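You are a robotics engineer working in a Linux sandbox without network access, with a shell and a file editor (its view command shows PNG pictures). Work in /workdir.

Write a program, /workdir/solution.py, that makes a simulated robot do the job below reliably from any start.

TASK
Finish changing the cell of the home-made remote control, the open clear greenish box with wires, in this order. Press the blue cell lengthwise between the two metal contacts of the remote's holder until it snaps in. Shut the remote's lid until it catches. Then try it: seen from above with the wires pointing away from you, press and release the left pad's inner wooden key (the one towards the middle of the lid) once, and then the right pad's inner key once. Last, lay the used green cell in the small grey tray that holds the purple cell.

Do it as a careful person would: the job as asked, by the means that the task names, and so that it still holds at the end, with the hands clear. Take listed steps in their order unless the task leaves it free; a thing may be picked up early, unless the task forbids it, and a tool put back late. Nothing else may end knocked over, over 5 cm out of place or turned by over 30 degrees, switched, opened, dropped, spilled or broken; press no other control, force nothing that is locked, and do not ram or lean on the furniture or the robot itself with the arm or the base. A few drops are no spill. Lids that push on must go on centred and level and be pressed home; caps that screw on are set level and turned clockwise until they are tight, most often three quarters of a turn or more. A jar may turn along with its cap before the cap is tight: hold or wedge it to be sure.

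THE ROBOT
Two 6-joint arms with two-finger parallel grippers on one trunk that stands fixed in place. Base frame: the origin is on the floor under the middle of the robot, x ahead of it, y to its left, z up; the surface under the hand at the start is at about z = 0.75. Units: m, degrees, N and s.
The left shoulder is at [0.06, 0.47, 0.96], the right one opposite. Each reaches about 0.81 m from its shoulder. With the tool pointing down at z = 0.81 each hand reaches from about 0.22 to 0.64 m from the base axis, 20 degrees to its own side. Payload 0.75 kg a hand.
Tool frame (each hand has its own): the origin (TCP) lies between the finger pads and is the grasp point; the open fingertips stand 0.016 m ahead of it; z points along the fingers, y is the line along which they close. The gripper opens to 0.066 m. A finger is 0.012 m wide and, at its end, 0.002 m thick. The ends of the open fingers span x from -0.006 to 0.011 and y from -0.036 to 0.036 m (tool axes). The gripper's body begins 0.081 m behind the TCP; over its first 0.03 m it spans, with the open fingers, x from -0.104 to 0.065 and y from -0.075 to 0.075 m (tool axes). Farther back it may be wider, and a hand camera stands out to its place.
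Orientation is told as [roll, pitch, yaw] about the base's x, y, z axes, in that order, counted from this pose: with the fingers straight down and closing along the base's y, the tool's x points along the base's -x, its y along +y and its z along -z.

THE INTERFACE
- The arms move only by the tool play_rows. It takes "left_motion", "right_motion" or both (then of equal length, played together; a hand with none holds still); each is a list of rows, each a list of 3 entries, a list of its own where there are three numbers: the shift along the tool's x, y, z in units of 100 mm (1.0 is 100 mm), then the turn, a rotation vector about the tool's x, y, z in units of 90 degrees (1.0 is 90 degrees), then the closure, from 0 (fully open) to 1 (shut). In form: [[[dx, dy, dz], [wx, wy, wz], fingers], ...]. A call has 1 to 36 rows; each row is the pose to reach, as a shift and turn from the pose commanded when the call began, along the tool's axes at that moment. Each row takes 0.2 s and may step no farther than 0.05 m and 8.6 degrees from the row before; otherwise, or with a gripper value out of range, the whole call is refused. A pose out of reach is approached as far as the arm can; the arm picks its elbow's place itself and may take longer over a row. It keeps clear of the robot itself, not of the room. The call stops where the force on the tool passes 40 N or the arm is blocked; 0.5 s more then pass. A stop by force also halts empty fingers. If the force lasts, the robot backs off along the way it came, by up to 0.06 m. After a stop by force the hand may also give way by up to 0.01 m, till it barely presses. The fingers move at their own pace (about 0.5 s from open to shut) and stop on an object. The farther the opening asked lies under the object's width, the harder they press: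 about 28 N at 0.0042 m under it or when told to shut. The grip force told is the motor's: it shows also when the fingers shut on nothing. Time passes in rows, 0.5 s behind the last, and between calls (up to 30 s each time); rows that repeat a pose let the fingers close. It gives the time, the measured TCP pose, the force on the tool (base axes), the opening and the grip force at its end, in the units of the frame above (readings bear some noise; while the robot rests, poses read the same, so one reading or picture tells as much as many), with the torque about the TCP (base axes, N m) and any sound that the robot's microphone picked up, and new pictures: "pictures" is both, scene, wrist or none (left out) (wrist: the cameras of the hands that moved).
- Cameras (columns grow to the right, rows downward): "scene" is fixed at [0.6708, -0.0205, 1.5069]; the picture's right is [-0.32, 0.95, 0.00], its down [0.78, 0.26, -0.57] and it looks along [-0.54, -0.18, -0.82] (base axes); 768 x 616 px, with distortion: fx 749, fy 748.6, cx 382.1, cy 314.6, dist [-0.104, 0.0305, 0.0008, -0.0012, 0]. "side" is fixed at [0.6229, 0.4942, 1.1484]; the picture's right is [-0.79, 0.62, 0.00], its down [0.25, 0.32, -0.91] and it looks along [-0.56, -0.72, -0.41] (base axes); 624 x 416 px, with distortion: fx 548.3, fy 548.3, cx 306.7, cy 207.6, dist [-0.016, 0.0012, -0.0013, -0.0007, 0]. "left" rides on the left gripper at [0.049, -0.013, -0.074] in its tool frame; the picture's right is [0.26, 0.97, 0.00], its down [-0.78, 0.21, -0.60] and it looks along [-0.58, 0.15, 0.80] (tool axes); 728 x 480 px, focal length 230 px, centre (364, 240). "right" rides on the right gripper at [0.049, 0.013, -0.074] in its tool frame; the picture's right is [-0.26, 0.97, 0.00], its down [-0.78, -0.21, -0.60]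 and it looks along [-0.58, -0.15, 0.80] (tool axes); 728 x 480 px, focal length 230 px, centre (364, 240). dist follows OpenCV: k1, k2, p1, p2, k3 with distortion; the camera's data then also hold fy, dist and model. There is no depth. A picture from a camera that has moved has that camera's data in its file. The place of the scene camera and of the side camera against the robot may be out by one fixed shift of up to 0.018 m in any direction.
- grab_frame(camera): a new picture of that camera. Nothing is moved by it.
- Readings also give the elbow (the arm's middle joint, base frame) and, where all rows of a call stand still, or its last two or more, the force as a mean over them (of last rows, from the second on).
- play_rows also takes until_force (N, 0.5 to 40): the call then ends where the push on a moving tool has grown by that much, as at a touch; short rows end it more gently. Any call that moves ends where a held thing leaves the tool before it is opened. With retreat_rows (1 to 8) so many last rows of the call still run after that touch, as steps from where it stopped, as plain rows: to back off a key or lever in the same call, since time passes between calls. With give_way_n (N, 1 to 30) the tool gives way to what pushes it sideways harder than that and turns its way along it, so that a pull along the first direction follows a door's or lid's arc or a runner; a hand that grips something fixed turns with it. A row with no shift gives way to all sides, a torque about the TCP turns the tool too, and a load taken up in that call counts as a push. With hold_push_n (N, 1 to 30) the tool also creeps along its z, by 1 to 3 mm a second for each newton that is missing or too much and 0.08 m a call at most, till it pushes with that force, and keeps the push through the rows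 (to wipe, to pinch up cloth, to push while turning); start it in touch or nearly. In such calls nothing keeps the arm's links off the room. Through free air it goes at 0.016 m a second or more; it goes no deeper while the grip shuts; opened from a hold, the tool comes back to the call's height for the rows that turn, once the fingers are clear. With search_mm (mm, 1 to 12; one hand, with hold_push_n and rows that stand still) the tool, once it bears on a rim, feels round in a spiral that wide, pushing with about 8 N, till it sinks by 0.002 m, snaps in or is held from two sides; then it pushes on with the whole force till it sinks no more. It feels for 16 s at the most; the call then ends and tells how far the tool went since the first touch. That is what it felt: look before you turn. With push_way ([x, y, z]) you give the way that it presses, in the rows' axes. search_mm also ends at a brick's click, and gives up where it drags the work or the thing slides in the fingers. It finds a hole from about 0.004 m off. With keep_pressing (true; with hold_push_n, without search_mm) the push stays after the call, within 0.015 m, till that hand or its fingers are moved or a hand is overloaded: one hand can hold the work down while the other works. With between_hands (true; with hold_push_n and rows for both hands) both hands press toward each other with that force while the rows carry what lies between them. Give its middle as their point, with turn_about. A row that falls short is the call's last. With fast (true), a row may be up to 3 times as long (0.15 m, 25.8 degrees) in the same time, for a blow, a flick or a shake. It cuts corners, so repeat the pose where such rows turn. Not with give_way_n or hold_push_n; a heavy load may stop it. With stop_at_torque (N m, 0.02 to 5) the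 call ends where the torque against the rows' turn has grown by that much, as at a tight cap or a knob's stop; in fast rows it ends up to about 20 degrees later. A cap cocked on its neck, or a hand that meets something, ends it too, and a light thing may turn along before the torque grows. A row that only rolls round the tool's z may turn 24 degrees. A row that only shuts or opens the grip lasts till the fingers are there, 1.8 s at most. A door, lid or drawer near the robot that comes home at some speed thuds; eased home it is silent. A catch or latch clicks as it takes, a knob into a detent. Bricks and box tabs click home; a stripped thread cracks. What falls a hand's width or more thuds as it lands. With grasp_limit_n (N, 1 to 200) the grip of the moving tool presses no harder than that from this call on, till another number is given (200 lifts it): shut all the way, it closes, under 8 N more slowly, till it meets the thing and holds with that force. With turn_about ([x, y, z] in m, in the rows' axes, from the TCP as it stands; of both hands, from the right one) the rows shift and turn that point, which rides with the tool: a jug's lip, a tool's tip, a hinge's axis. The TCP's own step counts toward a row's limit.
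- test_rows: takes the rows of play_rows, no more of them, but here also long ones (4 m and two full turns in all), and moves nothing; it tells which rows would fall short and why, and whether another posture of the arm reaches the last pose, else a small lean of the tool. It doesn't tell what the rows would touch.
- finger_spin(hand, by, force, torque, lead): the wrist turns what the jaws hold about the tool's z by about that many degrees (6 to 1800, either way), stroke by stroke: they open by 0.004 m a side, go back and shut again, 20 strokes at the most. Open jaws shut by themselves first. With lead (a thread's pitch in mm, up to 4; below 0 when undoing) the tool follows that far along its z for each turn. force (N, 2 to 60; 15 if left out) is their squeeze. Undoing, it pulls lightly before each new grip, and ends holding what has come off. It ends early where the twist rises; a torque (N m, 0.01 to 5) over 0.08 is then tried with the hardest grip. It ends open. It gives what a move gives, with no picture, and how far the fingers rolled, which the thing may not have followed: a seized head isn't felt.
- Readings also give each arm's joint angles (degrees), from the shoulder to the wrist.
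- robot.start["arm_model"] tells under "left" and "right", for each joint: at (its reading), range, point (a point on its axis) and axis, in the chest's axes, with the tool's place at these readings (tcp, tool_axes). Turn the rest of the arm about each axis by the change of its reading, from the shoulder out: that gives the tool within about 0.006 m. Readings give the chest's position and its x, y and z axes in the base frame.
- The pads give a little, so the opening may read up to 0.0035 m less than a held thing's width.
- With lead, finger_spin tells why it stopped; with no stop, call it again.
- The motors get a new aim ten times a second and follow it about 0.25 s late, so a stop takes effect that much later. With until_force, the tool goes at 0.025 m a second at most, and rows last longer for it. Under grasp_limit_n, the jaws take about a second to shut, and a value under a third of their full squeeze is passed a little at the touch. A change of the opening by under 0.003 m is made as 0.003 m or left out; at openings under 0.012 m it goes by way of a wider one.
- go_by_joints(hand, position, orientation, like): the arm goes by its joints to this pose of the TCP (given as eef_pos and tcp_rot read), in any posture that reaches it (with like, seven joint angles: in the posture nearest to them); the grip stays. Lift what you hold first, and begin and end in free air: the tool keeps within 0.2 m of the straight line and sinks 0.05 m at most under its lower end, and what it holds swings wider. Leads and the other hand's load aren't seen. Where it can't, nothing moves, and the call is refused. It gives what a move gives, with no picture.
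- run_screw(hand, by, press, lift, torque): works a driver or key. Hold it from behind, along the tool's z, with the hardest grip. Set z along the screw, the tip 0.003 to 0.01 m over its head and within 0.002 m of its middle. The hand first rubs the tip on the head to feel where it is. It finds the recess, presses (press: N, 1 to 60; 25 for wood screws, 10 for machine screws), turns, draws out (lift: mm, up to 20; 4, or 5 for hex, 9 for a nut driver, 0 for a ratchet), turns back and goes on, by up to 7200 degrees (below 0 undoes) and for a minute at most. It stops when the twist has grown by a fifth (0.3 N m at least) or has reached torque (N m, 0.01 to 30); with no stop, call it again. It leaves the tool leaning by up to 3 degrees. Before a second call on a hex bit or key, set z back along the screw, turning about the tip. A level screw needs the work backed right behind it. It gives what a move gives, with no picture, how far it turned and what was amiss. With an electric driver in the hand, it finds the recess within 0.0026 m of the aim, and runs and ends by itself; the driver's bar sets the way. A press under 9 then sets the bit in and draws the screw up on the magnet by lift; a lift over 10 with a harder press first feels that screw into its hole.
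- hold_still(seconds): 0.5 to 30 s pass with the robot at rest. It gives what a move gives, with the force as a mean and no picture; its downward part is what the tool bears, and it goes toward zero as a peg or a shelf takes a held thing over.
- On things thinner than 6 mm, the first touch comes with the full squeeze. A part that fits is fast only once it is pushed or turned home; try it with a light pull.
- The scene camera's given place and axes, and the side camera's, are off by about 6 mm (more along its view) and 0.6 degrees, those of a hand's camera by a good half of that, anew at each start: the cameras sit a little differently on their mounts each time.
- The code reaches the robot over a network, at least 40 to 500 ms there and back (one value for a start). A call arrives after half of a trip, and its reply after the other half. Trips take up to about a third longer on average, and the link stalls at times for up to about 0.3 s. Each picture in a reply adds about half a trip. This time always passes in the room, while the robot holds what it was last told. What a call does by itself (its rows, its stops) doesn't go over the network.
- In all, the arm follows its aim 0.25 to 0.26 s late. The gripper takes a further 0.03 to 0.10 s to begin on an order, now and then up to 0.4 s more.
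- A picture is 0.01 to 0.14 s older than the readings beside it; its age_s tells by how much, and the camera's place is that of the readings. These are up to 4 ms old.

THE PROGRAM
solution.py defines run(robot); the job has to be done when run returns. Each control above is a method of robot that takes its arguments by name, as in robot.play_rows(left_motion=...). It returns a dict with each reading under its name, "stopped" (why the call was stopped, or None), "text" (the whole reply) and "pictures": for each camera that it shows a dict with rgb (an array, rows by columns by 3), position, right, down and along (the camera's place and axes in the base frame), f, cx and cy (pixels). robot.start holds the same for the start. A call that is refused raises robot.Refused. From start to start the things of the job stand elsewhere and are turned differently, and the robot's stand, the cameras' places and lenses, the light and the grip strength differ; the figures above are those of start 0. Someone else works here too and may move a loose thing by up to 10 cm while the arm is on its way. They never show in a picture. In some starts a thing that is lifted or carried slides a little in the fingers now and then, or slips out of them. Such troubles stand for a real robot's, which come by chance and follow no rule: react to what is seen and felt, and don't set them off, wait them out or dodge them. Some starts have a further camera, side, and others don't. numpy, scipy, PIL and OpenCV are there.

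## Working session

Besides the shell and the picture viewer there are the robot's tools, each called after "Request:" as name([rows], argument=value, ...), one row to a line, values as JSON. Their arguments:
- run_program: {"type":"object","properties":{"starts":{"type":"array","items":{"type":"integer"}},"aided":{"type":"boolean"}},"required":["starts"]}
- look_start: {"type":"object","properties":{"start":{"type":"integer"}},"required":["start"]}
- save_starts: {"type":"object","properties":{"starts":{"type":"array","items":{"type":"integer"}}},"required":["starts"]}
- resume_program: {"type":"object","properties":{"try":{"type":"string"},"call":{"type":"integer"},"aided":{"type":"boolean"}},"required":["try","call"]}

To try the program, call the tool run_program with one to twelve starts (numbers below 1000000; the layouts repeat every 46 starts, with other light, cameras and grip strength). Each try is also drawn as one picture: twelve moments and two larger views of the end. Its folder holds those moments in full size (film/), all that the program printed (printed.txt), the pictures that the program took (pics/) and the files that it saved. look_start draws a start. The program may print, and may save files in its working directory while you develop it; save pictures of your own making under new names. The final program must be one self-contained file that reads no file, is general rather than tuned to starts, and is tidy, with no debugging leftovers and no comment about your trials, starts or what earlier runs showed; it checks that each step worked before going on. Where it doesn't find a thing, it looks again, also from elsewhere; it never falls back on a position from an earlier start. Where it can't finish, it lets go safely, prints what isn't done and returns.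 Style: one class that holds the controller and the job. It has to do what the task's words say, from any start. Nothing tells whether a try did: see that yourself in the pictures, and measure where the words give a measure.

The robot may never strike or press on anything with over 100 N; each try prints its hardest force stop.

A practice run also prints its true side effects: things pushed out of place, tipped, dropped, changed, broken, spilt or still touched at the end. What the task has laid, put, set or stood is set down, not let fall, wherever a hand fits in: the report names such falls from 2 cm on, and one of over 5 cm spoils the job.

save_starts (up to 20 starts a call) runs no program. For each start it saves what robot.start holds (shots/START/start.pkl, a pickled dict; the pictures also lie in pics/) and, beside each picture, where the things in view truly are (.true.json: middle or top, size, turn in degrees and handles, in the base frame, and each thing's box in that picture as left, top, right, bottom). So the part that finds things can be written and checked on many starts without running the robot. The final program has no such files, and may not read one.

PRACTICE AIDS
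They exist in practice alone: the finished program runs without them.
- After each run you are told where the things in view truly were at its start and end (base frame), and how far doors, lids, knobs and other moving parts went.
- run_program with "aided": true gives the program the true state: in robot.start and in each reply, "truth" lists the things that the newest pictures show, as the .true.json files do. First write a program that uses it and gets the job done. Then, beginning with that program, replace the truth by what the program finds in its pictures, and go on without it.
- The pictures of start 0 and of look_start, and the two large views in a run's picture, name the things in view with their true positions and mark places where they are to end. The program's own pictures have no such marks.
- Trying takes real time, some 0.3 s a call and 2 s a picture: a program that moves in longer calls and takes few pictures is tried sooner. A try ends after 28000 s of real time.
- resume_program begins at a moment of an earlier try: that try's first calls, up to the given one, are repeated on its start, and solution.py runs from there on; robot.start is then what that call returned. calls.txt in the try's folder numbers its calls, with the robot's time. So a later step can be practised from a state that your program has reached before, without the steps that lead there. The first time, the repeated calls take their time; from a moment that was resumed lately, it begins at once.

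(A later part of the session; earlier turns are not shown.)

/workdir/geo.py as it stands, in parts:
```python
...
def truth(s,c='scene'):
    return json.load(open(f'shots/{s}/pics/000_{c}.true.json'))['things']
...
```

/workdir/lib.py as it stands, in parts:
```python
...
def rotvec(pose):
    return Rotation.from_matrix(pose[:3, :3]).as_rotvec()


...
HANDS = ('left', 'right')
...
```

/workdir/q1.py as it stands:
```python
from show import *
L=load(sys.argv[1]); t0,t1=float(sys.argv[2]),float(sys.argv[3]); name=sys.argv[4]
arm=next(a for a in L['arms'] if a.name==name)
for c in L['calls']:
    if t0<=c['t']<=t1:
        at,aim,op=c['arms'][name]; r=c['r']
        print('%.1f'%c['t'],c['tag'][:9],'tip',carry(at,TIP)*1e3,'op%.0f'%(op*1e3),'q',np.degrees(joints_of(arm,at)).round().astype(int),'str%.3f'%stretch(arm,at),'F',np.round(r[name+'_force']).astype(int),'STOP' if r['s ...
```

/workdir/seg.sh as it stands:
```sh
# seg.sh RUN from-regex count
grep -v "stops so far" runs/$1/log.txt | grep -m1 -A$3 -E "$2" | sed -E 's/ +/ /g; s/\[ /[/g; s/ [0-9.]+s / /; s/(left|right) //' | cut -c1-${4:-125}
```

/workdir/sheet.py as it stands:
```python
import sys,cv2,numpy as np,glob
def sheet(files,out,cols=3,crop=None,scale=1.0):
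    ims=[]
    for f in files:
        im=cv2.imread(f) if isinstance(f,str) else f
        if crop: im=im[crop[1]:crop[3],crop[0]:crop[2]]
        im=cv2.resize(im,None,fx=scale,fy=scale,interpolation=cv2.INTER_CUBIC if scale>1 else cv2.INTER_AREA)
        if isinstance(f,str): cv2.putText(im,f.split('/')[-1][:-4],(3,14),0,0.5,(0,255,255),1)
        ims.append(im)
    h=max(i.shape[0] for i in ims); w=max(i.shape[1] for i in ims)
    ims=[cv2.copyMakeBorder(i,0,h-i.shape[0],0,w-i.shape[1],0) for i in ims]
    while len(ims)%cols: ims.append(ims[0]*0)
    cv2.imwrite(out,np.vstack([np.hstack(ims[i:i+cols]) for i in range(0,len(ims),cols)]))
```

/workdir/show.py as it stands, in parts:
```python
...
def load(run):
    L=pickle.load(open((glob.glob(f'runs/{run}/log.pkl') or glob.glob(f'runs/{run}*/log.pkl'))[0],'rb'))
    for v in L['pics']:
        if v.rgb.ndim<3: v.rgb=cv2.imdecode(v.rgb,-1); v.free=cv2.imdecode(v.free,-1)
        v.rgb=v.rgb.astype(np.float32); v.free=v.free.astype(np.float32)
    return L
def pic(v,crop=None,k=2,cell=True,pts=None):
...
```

View /workdir/v/a.png

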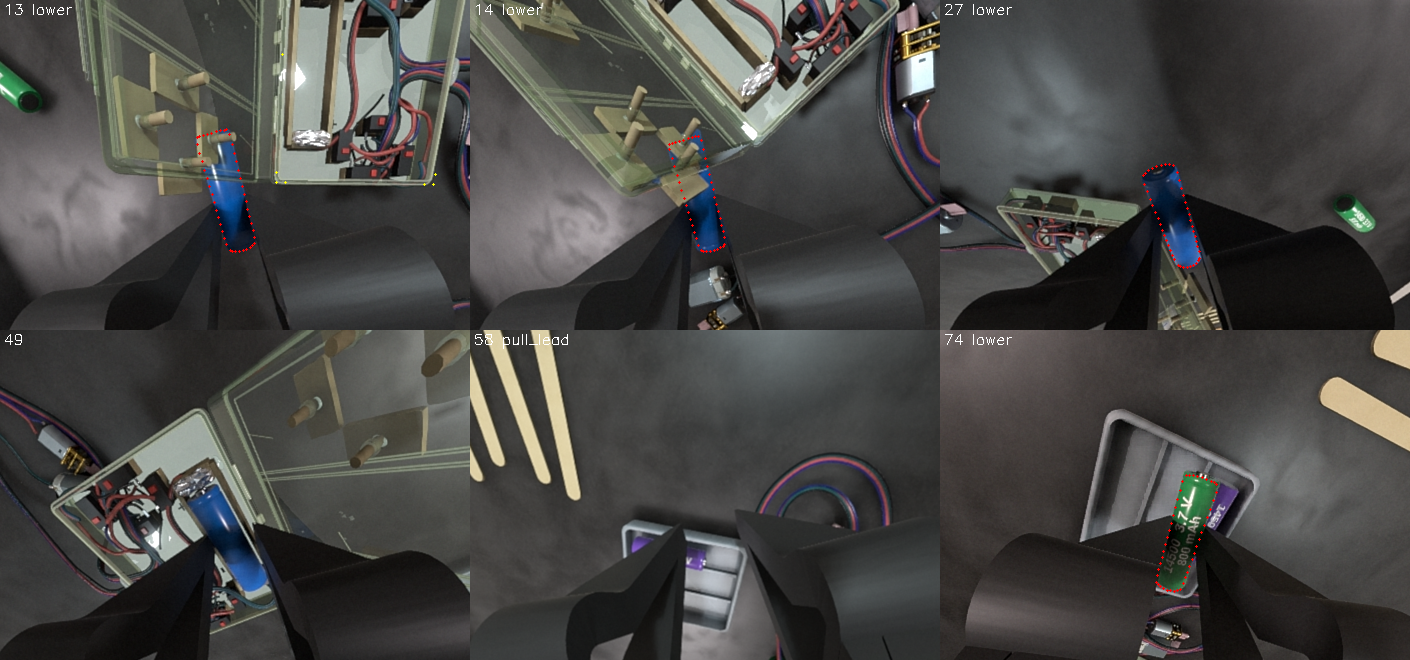

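```bash
cd /workdir; python q1.py 020_start36 201 213 right | cut -c1-110; ./seg.sh 020_start36 "HELD\+2.5" 6 140; grep -E " tray |LEADS|pull_lead" runs/020_start30/log.txt | sed -E 's/ +/ /g; s/ [0-9.]+s / /; s/cell\[.*//' | head -24 | cut -c1-110
```

```text
202.5 insert tip [472.3 -91.4 766.8] op13 q [ 41 -25  47   6  67 -28] str0.918 F [-15 -13   3] 
204.5 insert tip [470.6 -94.  764.3] op13 q [ 41 -22  40   3  73 -27] str0.939 F [-15 -14   4] 
206.4 let_go tip [470.6 -93.7 764.4] op17 q [ 41 -22  40   3  73 -27] str0.939 F [-7 -7  4] 
208.1 let_go tip [469.8 -94.7 765.7] op17 q [ 41 -22  40   3  74 -26] str0.939 F [ 8  7 -8] 
209.5 let_go tip [470.1 -94.2 766.4] op20 q [ 41 -22  40   3  74 -26] str0.940 F [ 5  4 -8] 
211.2 let_go tip [471.6 -95.9 795.7] op19 q [ 41 -24  38   3  78 -26] str0.945 F [-1  0 -9] 
212.6  tip [481.5 -88.6 814.6] op20 q [ 41 -25  37   3  77 -26] str0.948 F [-4 -2 -8] 
 HELD+2.5 -0.4,0.7,14.7 -1d tip10 T0.1,15
 let_go 0.019 t=204/185
 move 208.1 2 err [-1.1 -0.8 -3.7] str 0.939 lean 4
 move 211.2 3 err [-0.6 -1.2 -4.3] str 0.945 lean 4
 49 remote [0.03, 0.52] d[183.6 371.1 -1.8] vs true[166.6 359.4 -48.3] tip[-372.8 158.7 66.5] lid 124 rc [507 -91] -98
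 49 blue [0.04, 0.37] NOT FOUND
SETBACK 212.6 RuntimeError('the blue cell is not in the remote')
inspect tray t=160/154
 survey tray t=160/154
 50 scene tray [0.77, 0.82] at[401.3 53.7 769.8] vs true[11.3 3.7 19.8]
 51 left tray [0.09, 0.83] d[-24.1 -5. -12.8] tip[16. 16. 98.2]
 LEADS 6 [24.5 11.3] [27. 11.3]
pull_lead tray t=172/161
 52 left tray [0.66] d[ 1.9 4.9 -1.6] tip[29.3 4.3 69.8]
 53 left tray [0.61] d[3. 1. 0.] tip[27.1 7.3 43.3]
 54 left tray [0.59] d[2.2 0.4 0.4] tip[23.9 8. 20.4]
 55 left tray [0.61] d[ 0.9 -0.9 -0.3] tip[24.7 9. 10.8]
inspect tray t=198/192
 56 left tray [0.24, 0.62] d[33.5 17. 16.7] vs true[28.8 22.2 22.2] tip[17.9 35.1 83. ]
 LEADS 10 [-27. -11.3] [-22.5 -11.3]
pull_lead tray t=201/195
 57 right tray [0.06, 0.58] d[22.2 -9.4 -6.5] vs true[51. 12.8 15.8] tip[-17.7 5.5 73. ]
 58 right tray [0.2, 0.43] NOT FOUND
SETBACK 217.5 RuntimeError('the tray is not where it was')
inspect tray t=221/205
 survey tray t=221/205
 59 scene tray [0.6, 0.56] at[394.8 35.1 746.2] vs true[ 4.8 -13.9 -3.8]
 60 left tray [-0.04, 0.68] d[-16.2 13. 20.6] tip[32.5 36.3 82.8]
lower left tray t=268/233
 70 left tray [0.11, 0.59] d[ 3.6 22. -31.2] vs true[ -7.7 21. -14.4] tip[ -0.7 -20.6 65. ] 
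 71 left tray [0.2, 0.63] d[ 1.3 -10.3 19.7] tip[-0.1 4.2 12.3] 
```

```bash
cd /workdir; python - <<'E'
import sys; sys.argv=['x']
from show import *
Q=load('020_start30')['pics']
for n in (51,55,56,57,60,70): t=Q[n].truth.get('cell tray'); print(n,t['centre'],t['yaw'],t.get('tilt'),'found',Q[n].found['tray'][:3,3]*1e3,np.degrees(rotvec(Q[n].found['tray'])))
sheet([pic(Q[n],(200,40,560,300),1.2) for n in (51,55,56,57,60,70)],'v/a.png',3)
import collections; D=collections.defaultdict(list)
for r in ('020_start36','020_start29','020_start6','020_start31','020_start25','020_start30'):
    C=pickle.load(open(f'runs/{r}/log.pkl','rb'))['calls']; o=[]
    for a,b in zip(C,C[1:]):
        if b['tag']=='let_go' and a['tag']!='let_go':
            n=min(HANDS,key=lambda n:a['arms'][n][2]); o.append('%.1f>%.1f'%(a['arms'][n][2]*1e3,b['arms'][n][2]*1e3))
    print(r,*o)
E
```

```text
51 [0.39, 0.05, 0.757] -90.0 0 found [377.2  48.7 757. ] [ -6.1  -0.  -85.4]
55 [0.39, 0.049, 0.757] -90.0 0 found [385.3  54.2 755.6] [ -6.7   0.1 -84.1]
56 [0.39, 0.049, 0.757] -90.0 0 found [418.8  71.2 772.2] [ 8.2 -8.2 96.1]
57 [0.39, 0.049, 0.757] -90.0 0 found [441.   61.8 765.8] [ 3.6 -7.2 91.3]
60 [0.39, 0.049, 0.757] -90.0 0 found [378.7  48.1 766.8] [  9.9 -12.9 -84.5]
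70 [0.39, 0.049, 0.757] -90.0 0 found [382.3  70.  735.6] [  8.7  14.6 -78.9]
020_start36 12.7>15.5 12.4>15.5 12.7>16.7 12.1>16.7 12.7>15.5 12.7>15.5
020_start29 12.5>15.6 12.5>15.6
020_start6 12.5>17.7 12.5>15.6 12.2>16.1 12.5>15.6
020_start31 12.6>15.6 12.2>15.3
020_start25 12.6>15.6 12.6>17.0
020_start30 12.6>15.7 12.6>15.7 12.6>15.7
```

View /workdir/v/a.png

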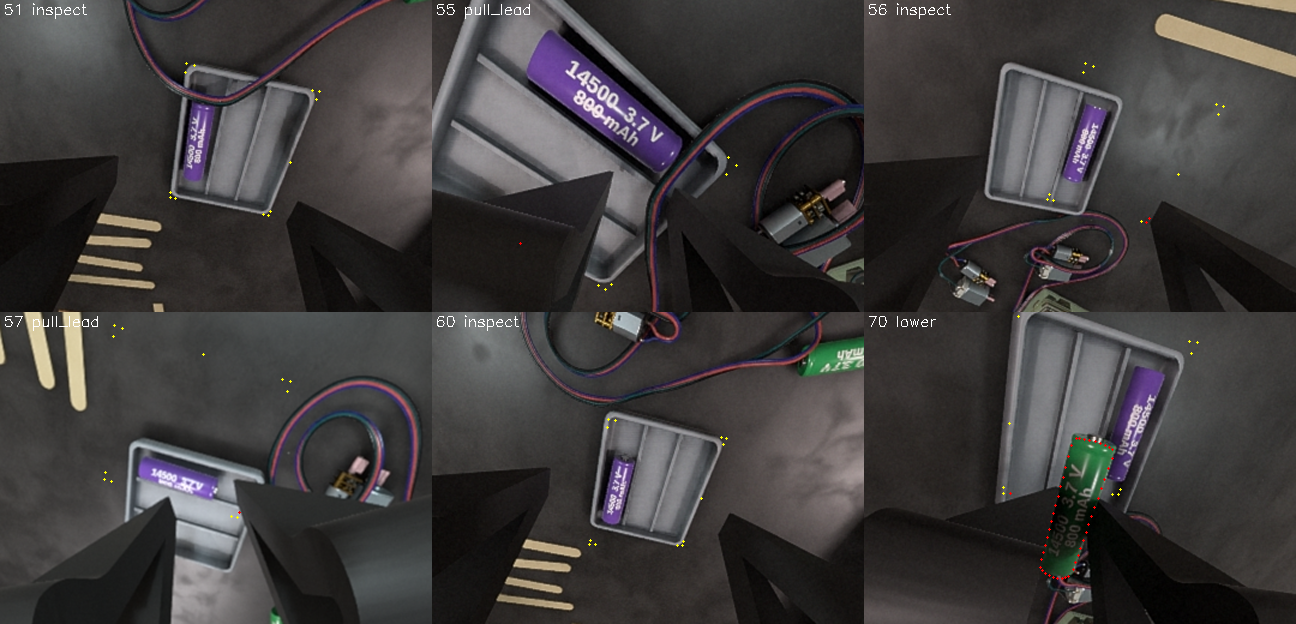

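```bash
cd /workdir; ls; wc -l src/*
```

```text
__pycache__
arm.py
ba.pkl
ba.py
base.py
build.sh
c1.py
c2.py
c3.py
c4.py
c5.py
c6.py
dbg.py
dg.sh
e3.py
e4.py
e5.py
ed.py
fing2.py
geo.py
l1.py
l2.py
l3.py
lag.pkl
lg.py
lib.py
lid.pkl
m0.py
mkmodels.py
model.pkl
old
picks.pkl
pics
q1.py
red.py
refine.log
refine.py
refine2.py
res.py
rlid.py
rtray.py
runs
s1.py
s10.py
s2.py
s3.py
s4.py
s5.py
s6.py
s7.py
s8.py
s9.py
seg.sh
sheet.py
shots
show.py
shutviews.pkl
solution.py
src
start0
t1.py
t2.py
t3.py
t4.py
t5.py
t6.py
t7.py
t8.py
t9.py
tray.pkl
v
views.pkl
views.py
vis.py
x1.py
x2.py
x3.py
   56 src/10_geometry.py
   90 src/20_pictures.py
   60 src/25_fingers.py
  113 src/30_cells.py
  184 src/35_align.py
   51 src/37_models.py
   80 src/38_models.py
  137 src/40_arm.py
   85 src/50_plan.py
  701 src/60_job.py
 1557 total
```

```bash
cd /workdir; cat src/10_geometry.py src/20_pictures.py src/25_fingers.py src/30_cells.py
```

```text
from colorsys import rgb_to_hsv
from itertools import cycle, islice
from types import SimpleNamespace

import cv2
import numpy as np
from scipy.ndimage import map_coordinates, uniform_filter1d
from scipy.spatial import ConvexHull, cKDTree
from scipy.spatial.transform import Rotation

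inv = np.linalg.inv
norm = np.linalg.norm

TABLE = 0.75
WORK_AREA = ((0.17, 0.78), (-0.42, 0.42))


# ---------------------------------------------------------------- poses (4x4, metres, radians)

def rigid(shift=(0, 0, 0), turn=(0, 0, 0)):
    """A pose from a shift and a rotation vector."""
    pose = np.eye(4)
    pose[:3, :3] = cv2.Rodrigues(np.array(turn, float))[0]
    pose[:3, 3] = shift
    return pose


def frame(origin, z, x):
    """The pose with this z axis whose x axis lies nearest to x."""
    pose = rigid(origin)
    y = unit(np.cross(z, x))
    pose[:3, :3] = np.array([np.cross(y, unit(z)), y, unit(z)]).T
    return pose


def carry(pose, points):
    return np.asarray(points, float) @ pose[:3, :3].T + pose[:3, 3]


def rotvec(pose):
    return Rotation.from_matrix(pose[:3, :3]).as_rotvec()


def unit(vector):
    return np.asarray(vector, float) / (norm(vector, axis=-1, keepdims=True) + 1e-12)


def turned(pose, turn, about):
    """The pose turned by a rotation vector about a point, both in the outer frame."""
    return rigid(about, turn) @ rigid(-np.asarray(about)) @ pose


def mm(*values):
    return np.array(values, float) / 1000


# ---------------------------------------------------------------- pictures

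def view_of(shot):
    """A picture with its camera; free marks the pixels that the fingers leave."""
    rgb = np.asarray(shot['rgb'])[..., :3].astype(np.float32)
    return SimpleNamespace(
        rgb=rgb, free=np.ones(rgb.shape[:2], np.float32), pose=frame(shot['position'], shot['along'], shot['right']),
        focal=np.array([shot['f'], shot.get('fy') or shot['f']]), centre=np.array([shot['cx'], shot['cy']]) - 0.5,
        dist=shot.get('dist'))


def distort(view, xy):
    if view.dist is None:
        return xy
    k1, k2, p1, p2, k3 = view.dist
    x, y = xy[..., 0], xy[..., 1]
    r2 = np.minimum(x * x + y * y, 1.5)
    radial = 1 + r2 * (k1 + r2 * (k2 + r2 * k3))
    return np.stack([x * radial + 2 * p1 * x * y + p2 * (r2 + 2 * x * x),
                     y * radial + p1 * (r2 + 2 * y * y) + 2 * p2 * x * y], -1)


def project(view, points):
    """Pixels of points given in the camera's frame."""
    return distort(view, points[..., :2] / np.maximum(points[..., 2:], 0.005)) * view.focal + view.centre


def rays_of(view, pixels):
    seen = (np.asarray(pixels, float) - view.centre) / view.focal
    xy = seen
    for _ in range(0 if view.dist is None else 5):
        xy = xy + seen - distort(view, xy)
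    return np.concatenate([xy, np.ones_like(xy[..., :1])], -1)


def on_level(view, pixels, height):
    """Where the rays of these pixels meet a level plane."""
    rays = rays_of(view, pixels) @ view.pose[:3, :3].T
    return view.pose[:3, 3] + rays * (height - view.pose[2, 3]) / np.minimum(rays[..., 2:], -0.02)


def blur(image, sigma):
    return cv2.GaussianBlur(image, (0, 0), sigma)


def sample(image, pixels):
    """Values between the pixels; zero outside the picture."""
    return map_coordinates(image, [pixels[..., 1], pixels[..., 0]], order=1)


def find_edges(image, pixels, normals, reach):
    """Along each normal, the place of the steepest rise and its slope."""
    steps = np.arange(-reach - 1, reach + 1.01, 0.5)
    slope = 2 * np.gradient(sample(image, pixels[:, None] + normals[:, None] * steps[:, None]), axis=1)
    best = (slope * np.exp(-0.3 * (steps / reach) ** 2))[:, 2:-2].argmax(1) + 2
    before, peak, after = (slope[np.arange(len(best)), best + k] for k in (-1, 0, 1))
    shift = np.clip(0.25 * (before - after) / np.minimum(before - 2 * peak + after, -1e-9), -0.5, 0.5)
    return pixels + normals * (steps[best] + shift)[:, None], peak


def fit_edges(outline, pictures, spread, least, reaches, values=None):
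    """Fits the values that outline(values) turns into pixels and normals, one pair for each picture.

    The values are drawn towards zero as spread allows; an edge counts from the slope least on.
    Gives the values, the share of the visible outline that lies on an edge, and the share that is visible.
    """
    values = np.zeros(len(spread)) if values is None else values
    for reach in reaches:
        lines = outline(values)
        found = [find_edges(image, *line, reach) for (image, _), line in zip(pictures, lines)]
        edges, slope = (np.concatenate(part) for part in zip(*found))
        visible = np.concatenate([sample(free, line[0]) for (_, free), line in zip(pictures, lines)]) > 0.99
        normals = np.concatenate([line[1] for line in lines])
        trust = visible * np.clip(slope / least - 0.5, 0, 1)

        def misses(trial):
            return ((np.concatenate([line[0] for line in outline(trial)]) - edges) * normals).sum(1)

        miss = misses(values)
        jacobian = np.array([(misses(values + 0.02 * step) - miss) / 0.02 for step in np.diag(spread)]).T
        change = np.zeros(len(spread))
        for _ in range(4):
            weight = trust / (1 + ((miss + jacobian @ change) / (0.3 * reach)) ** 2)
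            weighted = jacobian.T * weight
            change = -np.linalg.solve(weighted @ jacobian + np.eye(len(spread)), weighted @ miss + values / spread)
        values = values + change * spread
    close = np.abs(miss + jacobian @ change) < 1.2
    return values, (trust * close).sum() / max(visible.sum(), 1), visible.mean()


# ---------------------------------------------------------------- fingers (tool frame in mm, y counted from the opening)

TIP = mm(5, 0, 15.3)
FINGER_HULLS = (
    [(0, 0, 15.3), (10, 0, 15.3), (10, 2, 15.3), (0, 2, 15.3), (-25, 6, -53), (22, 5, -30), (19, 20, -26), (-14, 20, -26)],
    [(x, y, z) for y in (5, 25.5) for x, z in ((22, -33), (28, -42), (31, -50), (30, -58), (26, -72), (-25, -55), (-25, -72))])
FINGER_EDGES = (((0, 0, 15.3), (-24.7, 6.8, -52.5), 1, np.linspace(0.04, 0.85, 16)),
                ((10, 0.85, 15.3), (17.5, 17.7, -22.5), -1, np.linspace(0.03, 0.42, 10)),
                ((10, 0.2, 15.3), (0, 0, 15.3), 1, np.linspace(0.25, 0.75, 4)))


def finger_points(points, opening, side):
    return (np.array(points) / 1000 + [0, opening / 2, 0]) * [1, side, 1]


def mask_out(view, pixels):
    outline = cv2.convexHull(np.rint(pixels).astype(np.int32))
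    cv2.fillConvexPoly(view.free, outline, 0)
    cv2.polylines(view.free, [outline], True, 0, 5)


def mask_fingers(view, mount, opening):
    for side in (1, -1):
        for hull in FINGER_HULLS:
            mask_out(view, project(view, carry(mount, finger_points(hull, opening, side))))


def fit_mount(views, openings, mount):
    """The tool's pose in its camera's frame, from the outlines of the dark fingers on a bright ground."""
    near = np.sign(inv(mount)[1, 3])
    samples = []
    for opening in openings:
        rows = [(a + share * (b - a), 0.02 * (b - a), side * outward)
                for side in (1, -1) for index, (*ends, outward, shares) in enumerate(FINGER_EDGES)
                if index < 2 or side != near or opening > 0.06
                for a, b in [finger_points(ends, opening, side)] for share in shares]
        samples.append([np.array(column) for column in zip(*rows)])

    def outline(values):
        pose = mount @ rigid(values[:3], values[3:])
        lines = []
        for view, (points, steps, outward) in zip(views, samples):
            pixels = project(view, carry(pose, points))
            along = unit(project(view, carry(pose, points + steps)) - pixels)
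            lines.append((pixels, along[:, ::-1] * [-1, 1] * outward[:, None]))
        return lines

    pictures = [(blur(view.rgb.mean(2), 0.8), view.free) for view in views]
    soft = [blur(np.log(image + 20), 2.5) for image, _ in pictures]

    def contrast(values):
        return sum((sample(image, pixels + 4 * normals) - sample(image, pixels - 4 * normals)).sum()
                   for image, (pixels, normals) in zip(soft, outline(values)))

    span = np.arange(-0.009, 0.0091, 0.002)
    coarse = max((np.array([x, y, z, 0, 0, 0]) for x in span for y in span for z in span), key=contrast)
    values, share, _ = fit_edges(outline, pictures, np.array([0.003] * 3 + [0.006] * 3), 3.0, (8, 5, 3, 3), coarse)
    return mount @ rigid(values[:3], values[3:]), share


# ---------------------------------------------------------------- cells (a cell's x axis runs along it, to its plus end)

CELL_LENGTH, CELL_RADIUS = 0.0476, 0.00655
HALO = 0.3  # pixels by which blur widens a cell
TINTS = {'blue': (-1, 0, 1), 'green': (-0.5, 1, -0.5)}
HUES = {'blue': (198, 232), 'green': (110, 165), 'purple': (238, 290)}


def tint(view, colour):
    """How strongly each pixel shows a cell's colour."""
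    return view.rgb @ np.array(TINTS[colour], np.float32) / (view.rgb.sum(2) + 120)


def without_cell(view, colour):
    """The picture with the broad patches of a cell's colour masked out."""
    patches = (blur(tint(view, colour), 1.0) > 0.12).astype(np.uint8)
    for operation, size in ((cv2.MORPH_OPEN, 7), (cv2.MORPH_CLOSE, 9), (cv2.MORPH_DILATE, 7)):
        patches = cv2.morphologyEx(patches, operation, np.ones((size, size)))
    return SimpleNamespace(**{**vars(view), 'free': view.free * (1 - patches)})


def has_colour(view, place, colour):
    """Whether the more vivid half of a cell at place has the hue of this colour."""
    points = mm(*[(x, y, 0) for x in range(-20, 21, 2) for y in range(-4, 5, 2)])
    pixels = project(view, carry(inv(view.pose) @ place, points))
    pixels = pixels[sample(view.free, pixels) > 0.99]
    if len(pixels) < 10:
        return False
    rgb = np.stack([sample(view.rgb[..., k], pixels) for k in range(3)], -1)
    chroma = np.ptp(rgb, axis=1) / (rgb.sum(1) + 120)
    vivid = chroma >= np.median(chroma)
    return chroma[vivid].mean() > 0.07 and HUES[colour][0] < 360 * rgb_to_hsv(*rgb[vivid].mean(0))[0] < HUES[colour][1]


def cell_outline(view, place):
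    """Pixels and inward normals of the outline of a cell at place (camera frame)."""
    middle, axis = place[:3, 3], place[:3, 0]
    toward = (middle @ axis) * axis - middle
    limb = np.arccos(min(CELL_RADIUS / norm(toward), 0.99))
    toward = unit(toward)
    across = np.cross(axis, toward)
    runs = [(np.linspace(-0.46, 0.46, 14), np.full(14, side * limb)) for side in (1, -1)]
    for end in (0.5, -0.5):
        faces_us = end * (middle @ axis + end * CELL_LENGTH) < 0
        arc = np.linspace(-0.7, 0.7, 9)
        runs.append((np.full(9, end), np.pi + arc * (np.pi - limb) if faces_us else arc * limb))
    pixels, normals = [], []
    for shares, angles in runs:
        points = middle + np.outer(shares * CELL_LENGTH, axis)
        points += CELL_RADIUS * (np.outer(np.cos(angles), toward) + np.outer(np.sin(angles), across))
        pixels.append(project(view, points))
        normals.append(unit(np.gradient(pixels[-1], axis=0))[:, ::-1] * [-1, 1])
    pixels, normals = np.concatenate(pixels), np.concatenate(normals)
    return pixels, normals * np.sign(((pixels.mean(0) - pixels) * normals).sum(1))[:, None]


def fit_cell(views, colour, guess, spread, reaches=(8, 5, 3, 2, 2)):
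    """Refines a cell's pose; spread tells how far it may shift along its three axes and turn about y and z."""
    def pose(values):
        return guess @ rigid(values[:3], (0, *values[3:5]))

    def outline(values):
        lines = [cell_outline(view, inv(view.pose) @ pose(values)) for view in views]
        return [(pixels - (HALO + values[5]) * inward, inward) for pixels, inward in lines]

    def without_print(view):
        size = 1 + 2 * round(0.002 * view.focal[0] / norm(guess[:3, 3] - view.pose[:3, 3]))
        return cv2.morphologyEx(blur(view.rgb @ np.float32(TINTS[colour]), 0.7), cv2.MORPH_CLOSE, np.ones((size, size)))

    pictures = [(without_print(view), view.free) for view in views]
    values, share, visible = fit_edges(outline, pictures, np.array([*spread, HALO]), 3.5, reaches)
    return pose(values), share, visible


def level_cell(middle, axis, up=(0, 0, 1)):
    """A cell's pose with its x axis along axis and its z axis as near to up as that allows."""
    return frame(middle, np.cross(axis, np.cross(up, axis)), axis)


def groove_lead(view, cell):
    """By how much the blue cell glints more near its +x end than near the other; only the plus end has a groove that does."""
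    place = inv(view.pose) @ cell
    middle, axis = place[:3, 3], place[:3, 0]
    toward = unit((middle @ axis) * axis - middle)
    along, angles = np.arange(-27, 27.1, 0.25) / 1000, np.linspace(-0.9, 0.9, 19)[:, None, None]
    ring = np.cos(angles) * toward + np.sin(angles) * np.cross(axis, toward)
    pixels = project(view, middle + along[:, None] * axis + CELL_RADIUS * ring)
    light = sample(np.log(view.rgb[..., :2].sum(2) + 60), pixels)
    sleeve = sample(tint(view, 'blue') * view.free, pixels) > 0.15
    ridge = np.maximum(0, light[:, 6:-6] - np.maximum(light[:, :-12], light[:, 12:])) * sleeve[:, :-12] * sleeve[:, 12:]
    glint = np.sqrt((ridge ** 2).mean(0))
    return glint[-34:].max() - glint[:34].max()


def cells_in(view, colour):
    """Poses of the cells of this colour in the picture, the clearest first."""
    patches = cv2.morphologyEx((blur(tint(view, colour), 1.0) > 0.07) * view.free, cv2.MORPH_CLOSE, np.ones((5, 5)))
    count, labels, stats, _ = cv2.connectedComponentsWithStats(patches.astype(np.uint8))
    found = []
    for label in np.nonzero(stats[1:count, cv2.CC_STAT_AREA] > 40)[0] + 1:
        points = on_level(view, np.argwhere(labels == label)[:, ::-1], TABLE + 0.007)
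        middle = points.mean(0)
        _, widths, axes = np.linalg.svd((points - middle) / np.sqrt(len(points) / 12), full_matrices=False)
        if not (0.02 < widths[0] < 0.09 and all(low < at < high for at, (low, high) in zip(middle, WORK_AREA))):
            continue
        reach = max(4, round(0.006 * view.focal[0] / norm(middle - view.pose[:3, 3])))
        pose, share, visible = fit_cell([view], colour, level_cell(middle, axes[0]), (0.008, 0.008, 0.008, 0.08, 0.2),
                                        (reach, reach, 3, 2, 2))
        if share > 0.6 and visible > 0.4 and has_colour(view, pose, colour):
            found.append((share * np.sqrt(visible), pose))
    return [pose for _, pose in sorted(found, key=lambda one: -one[0])]
```

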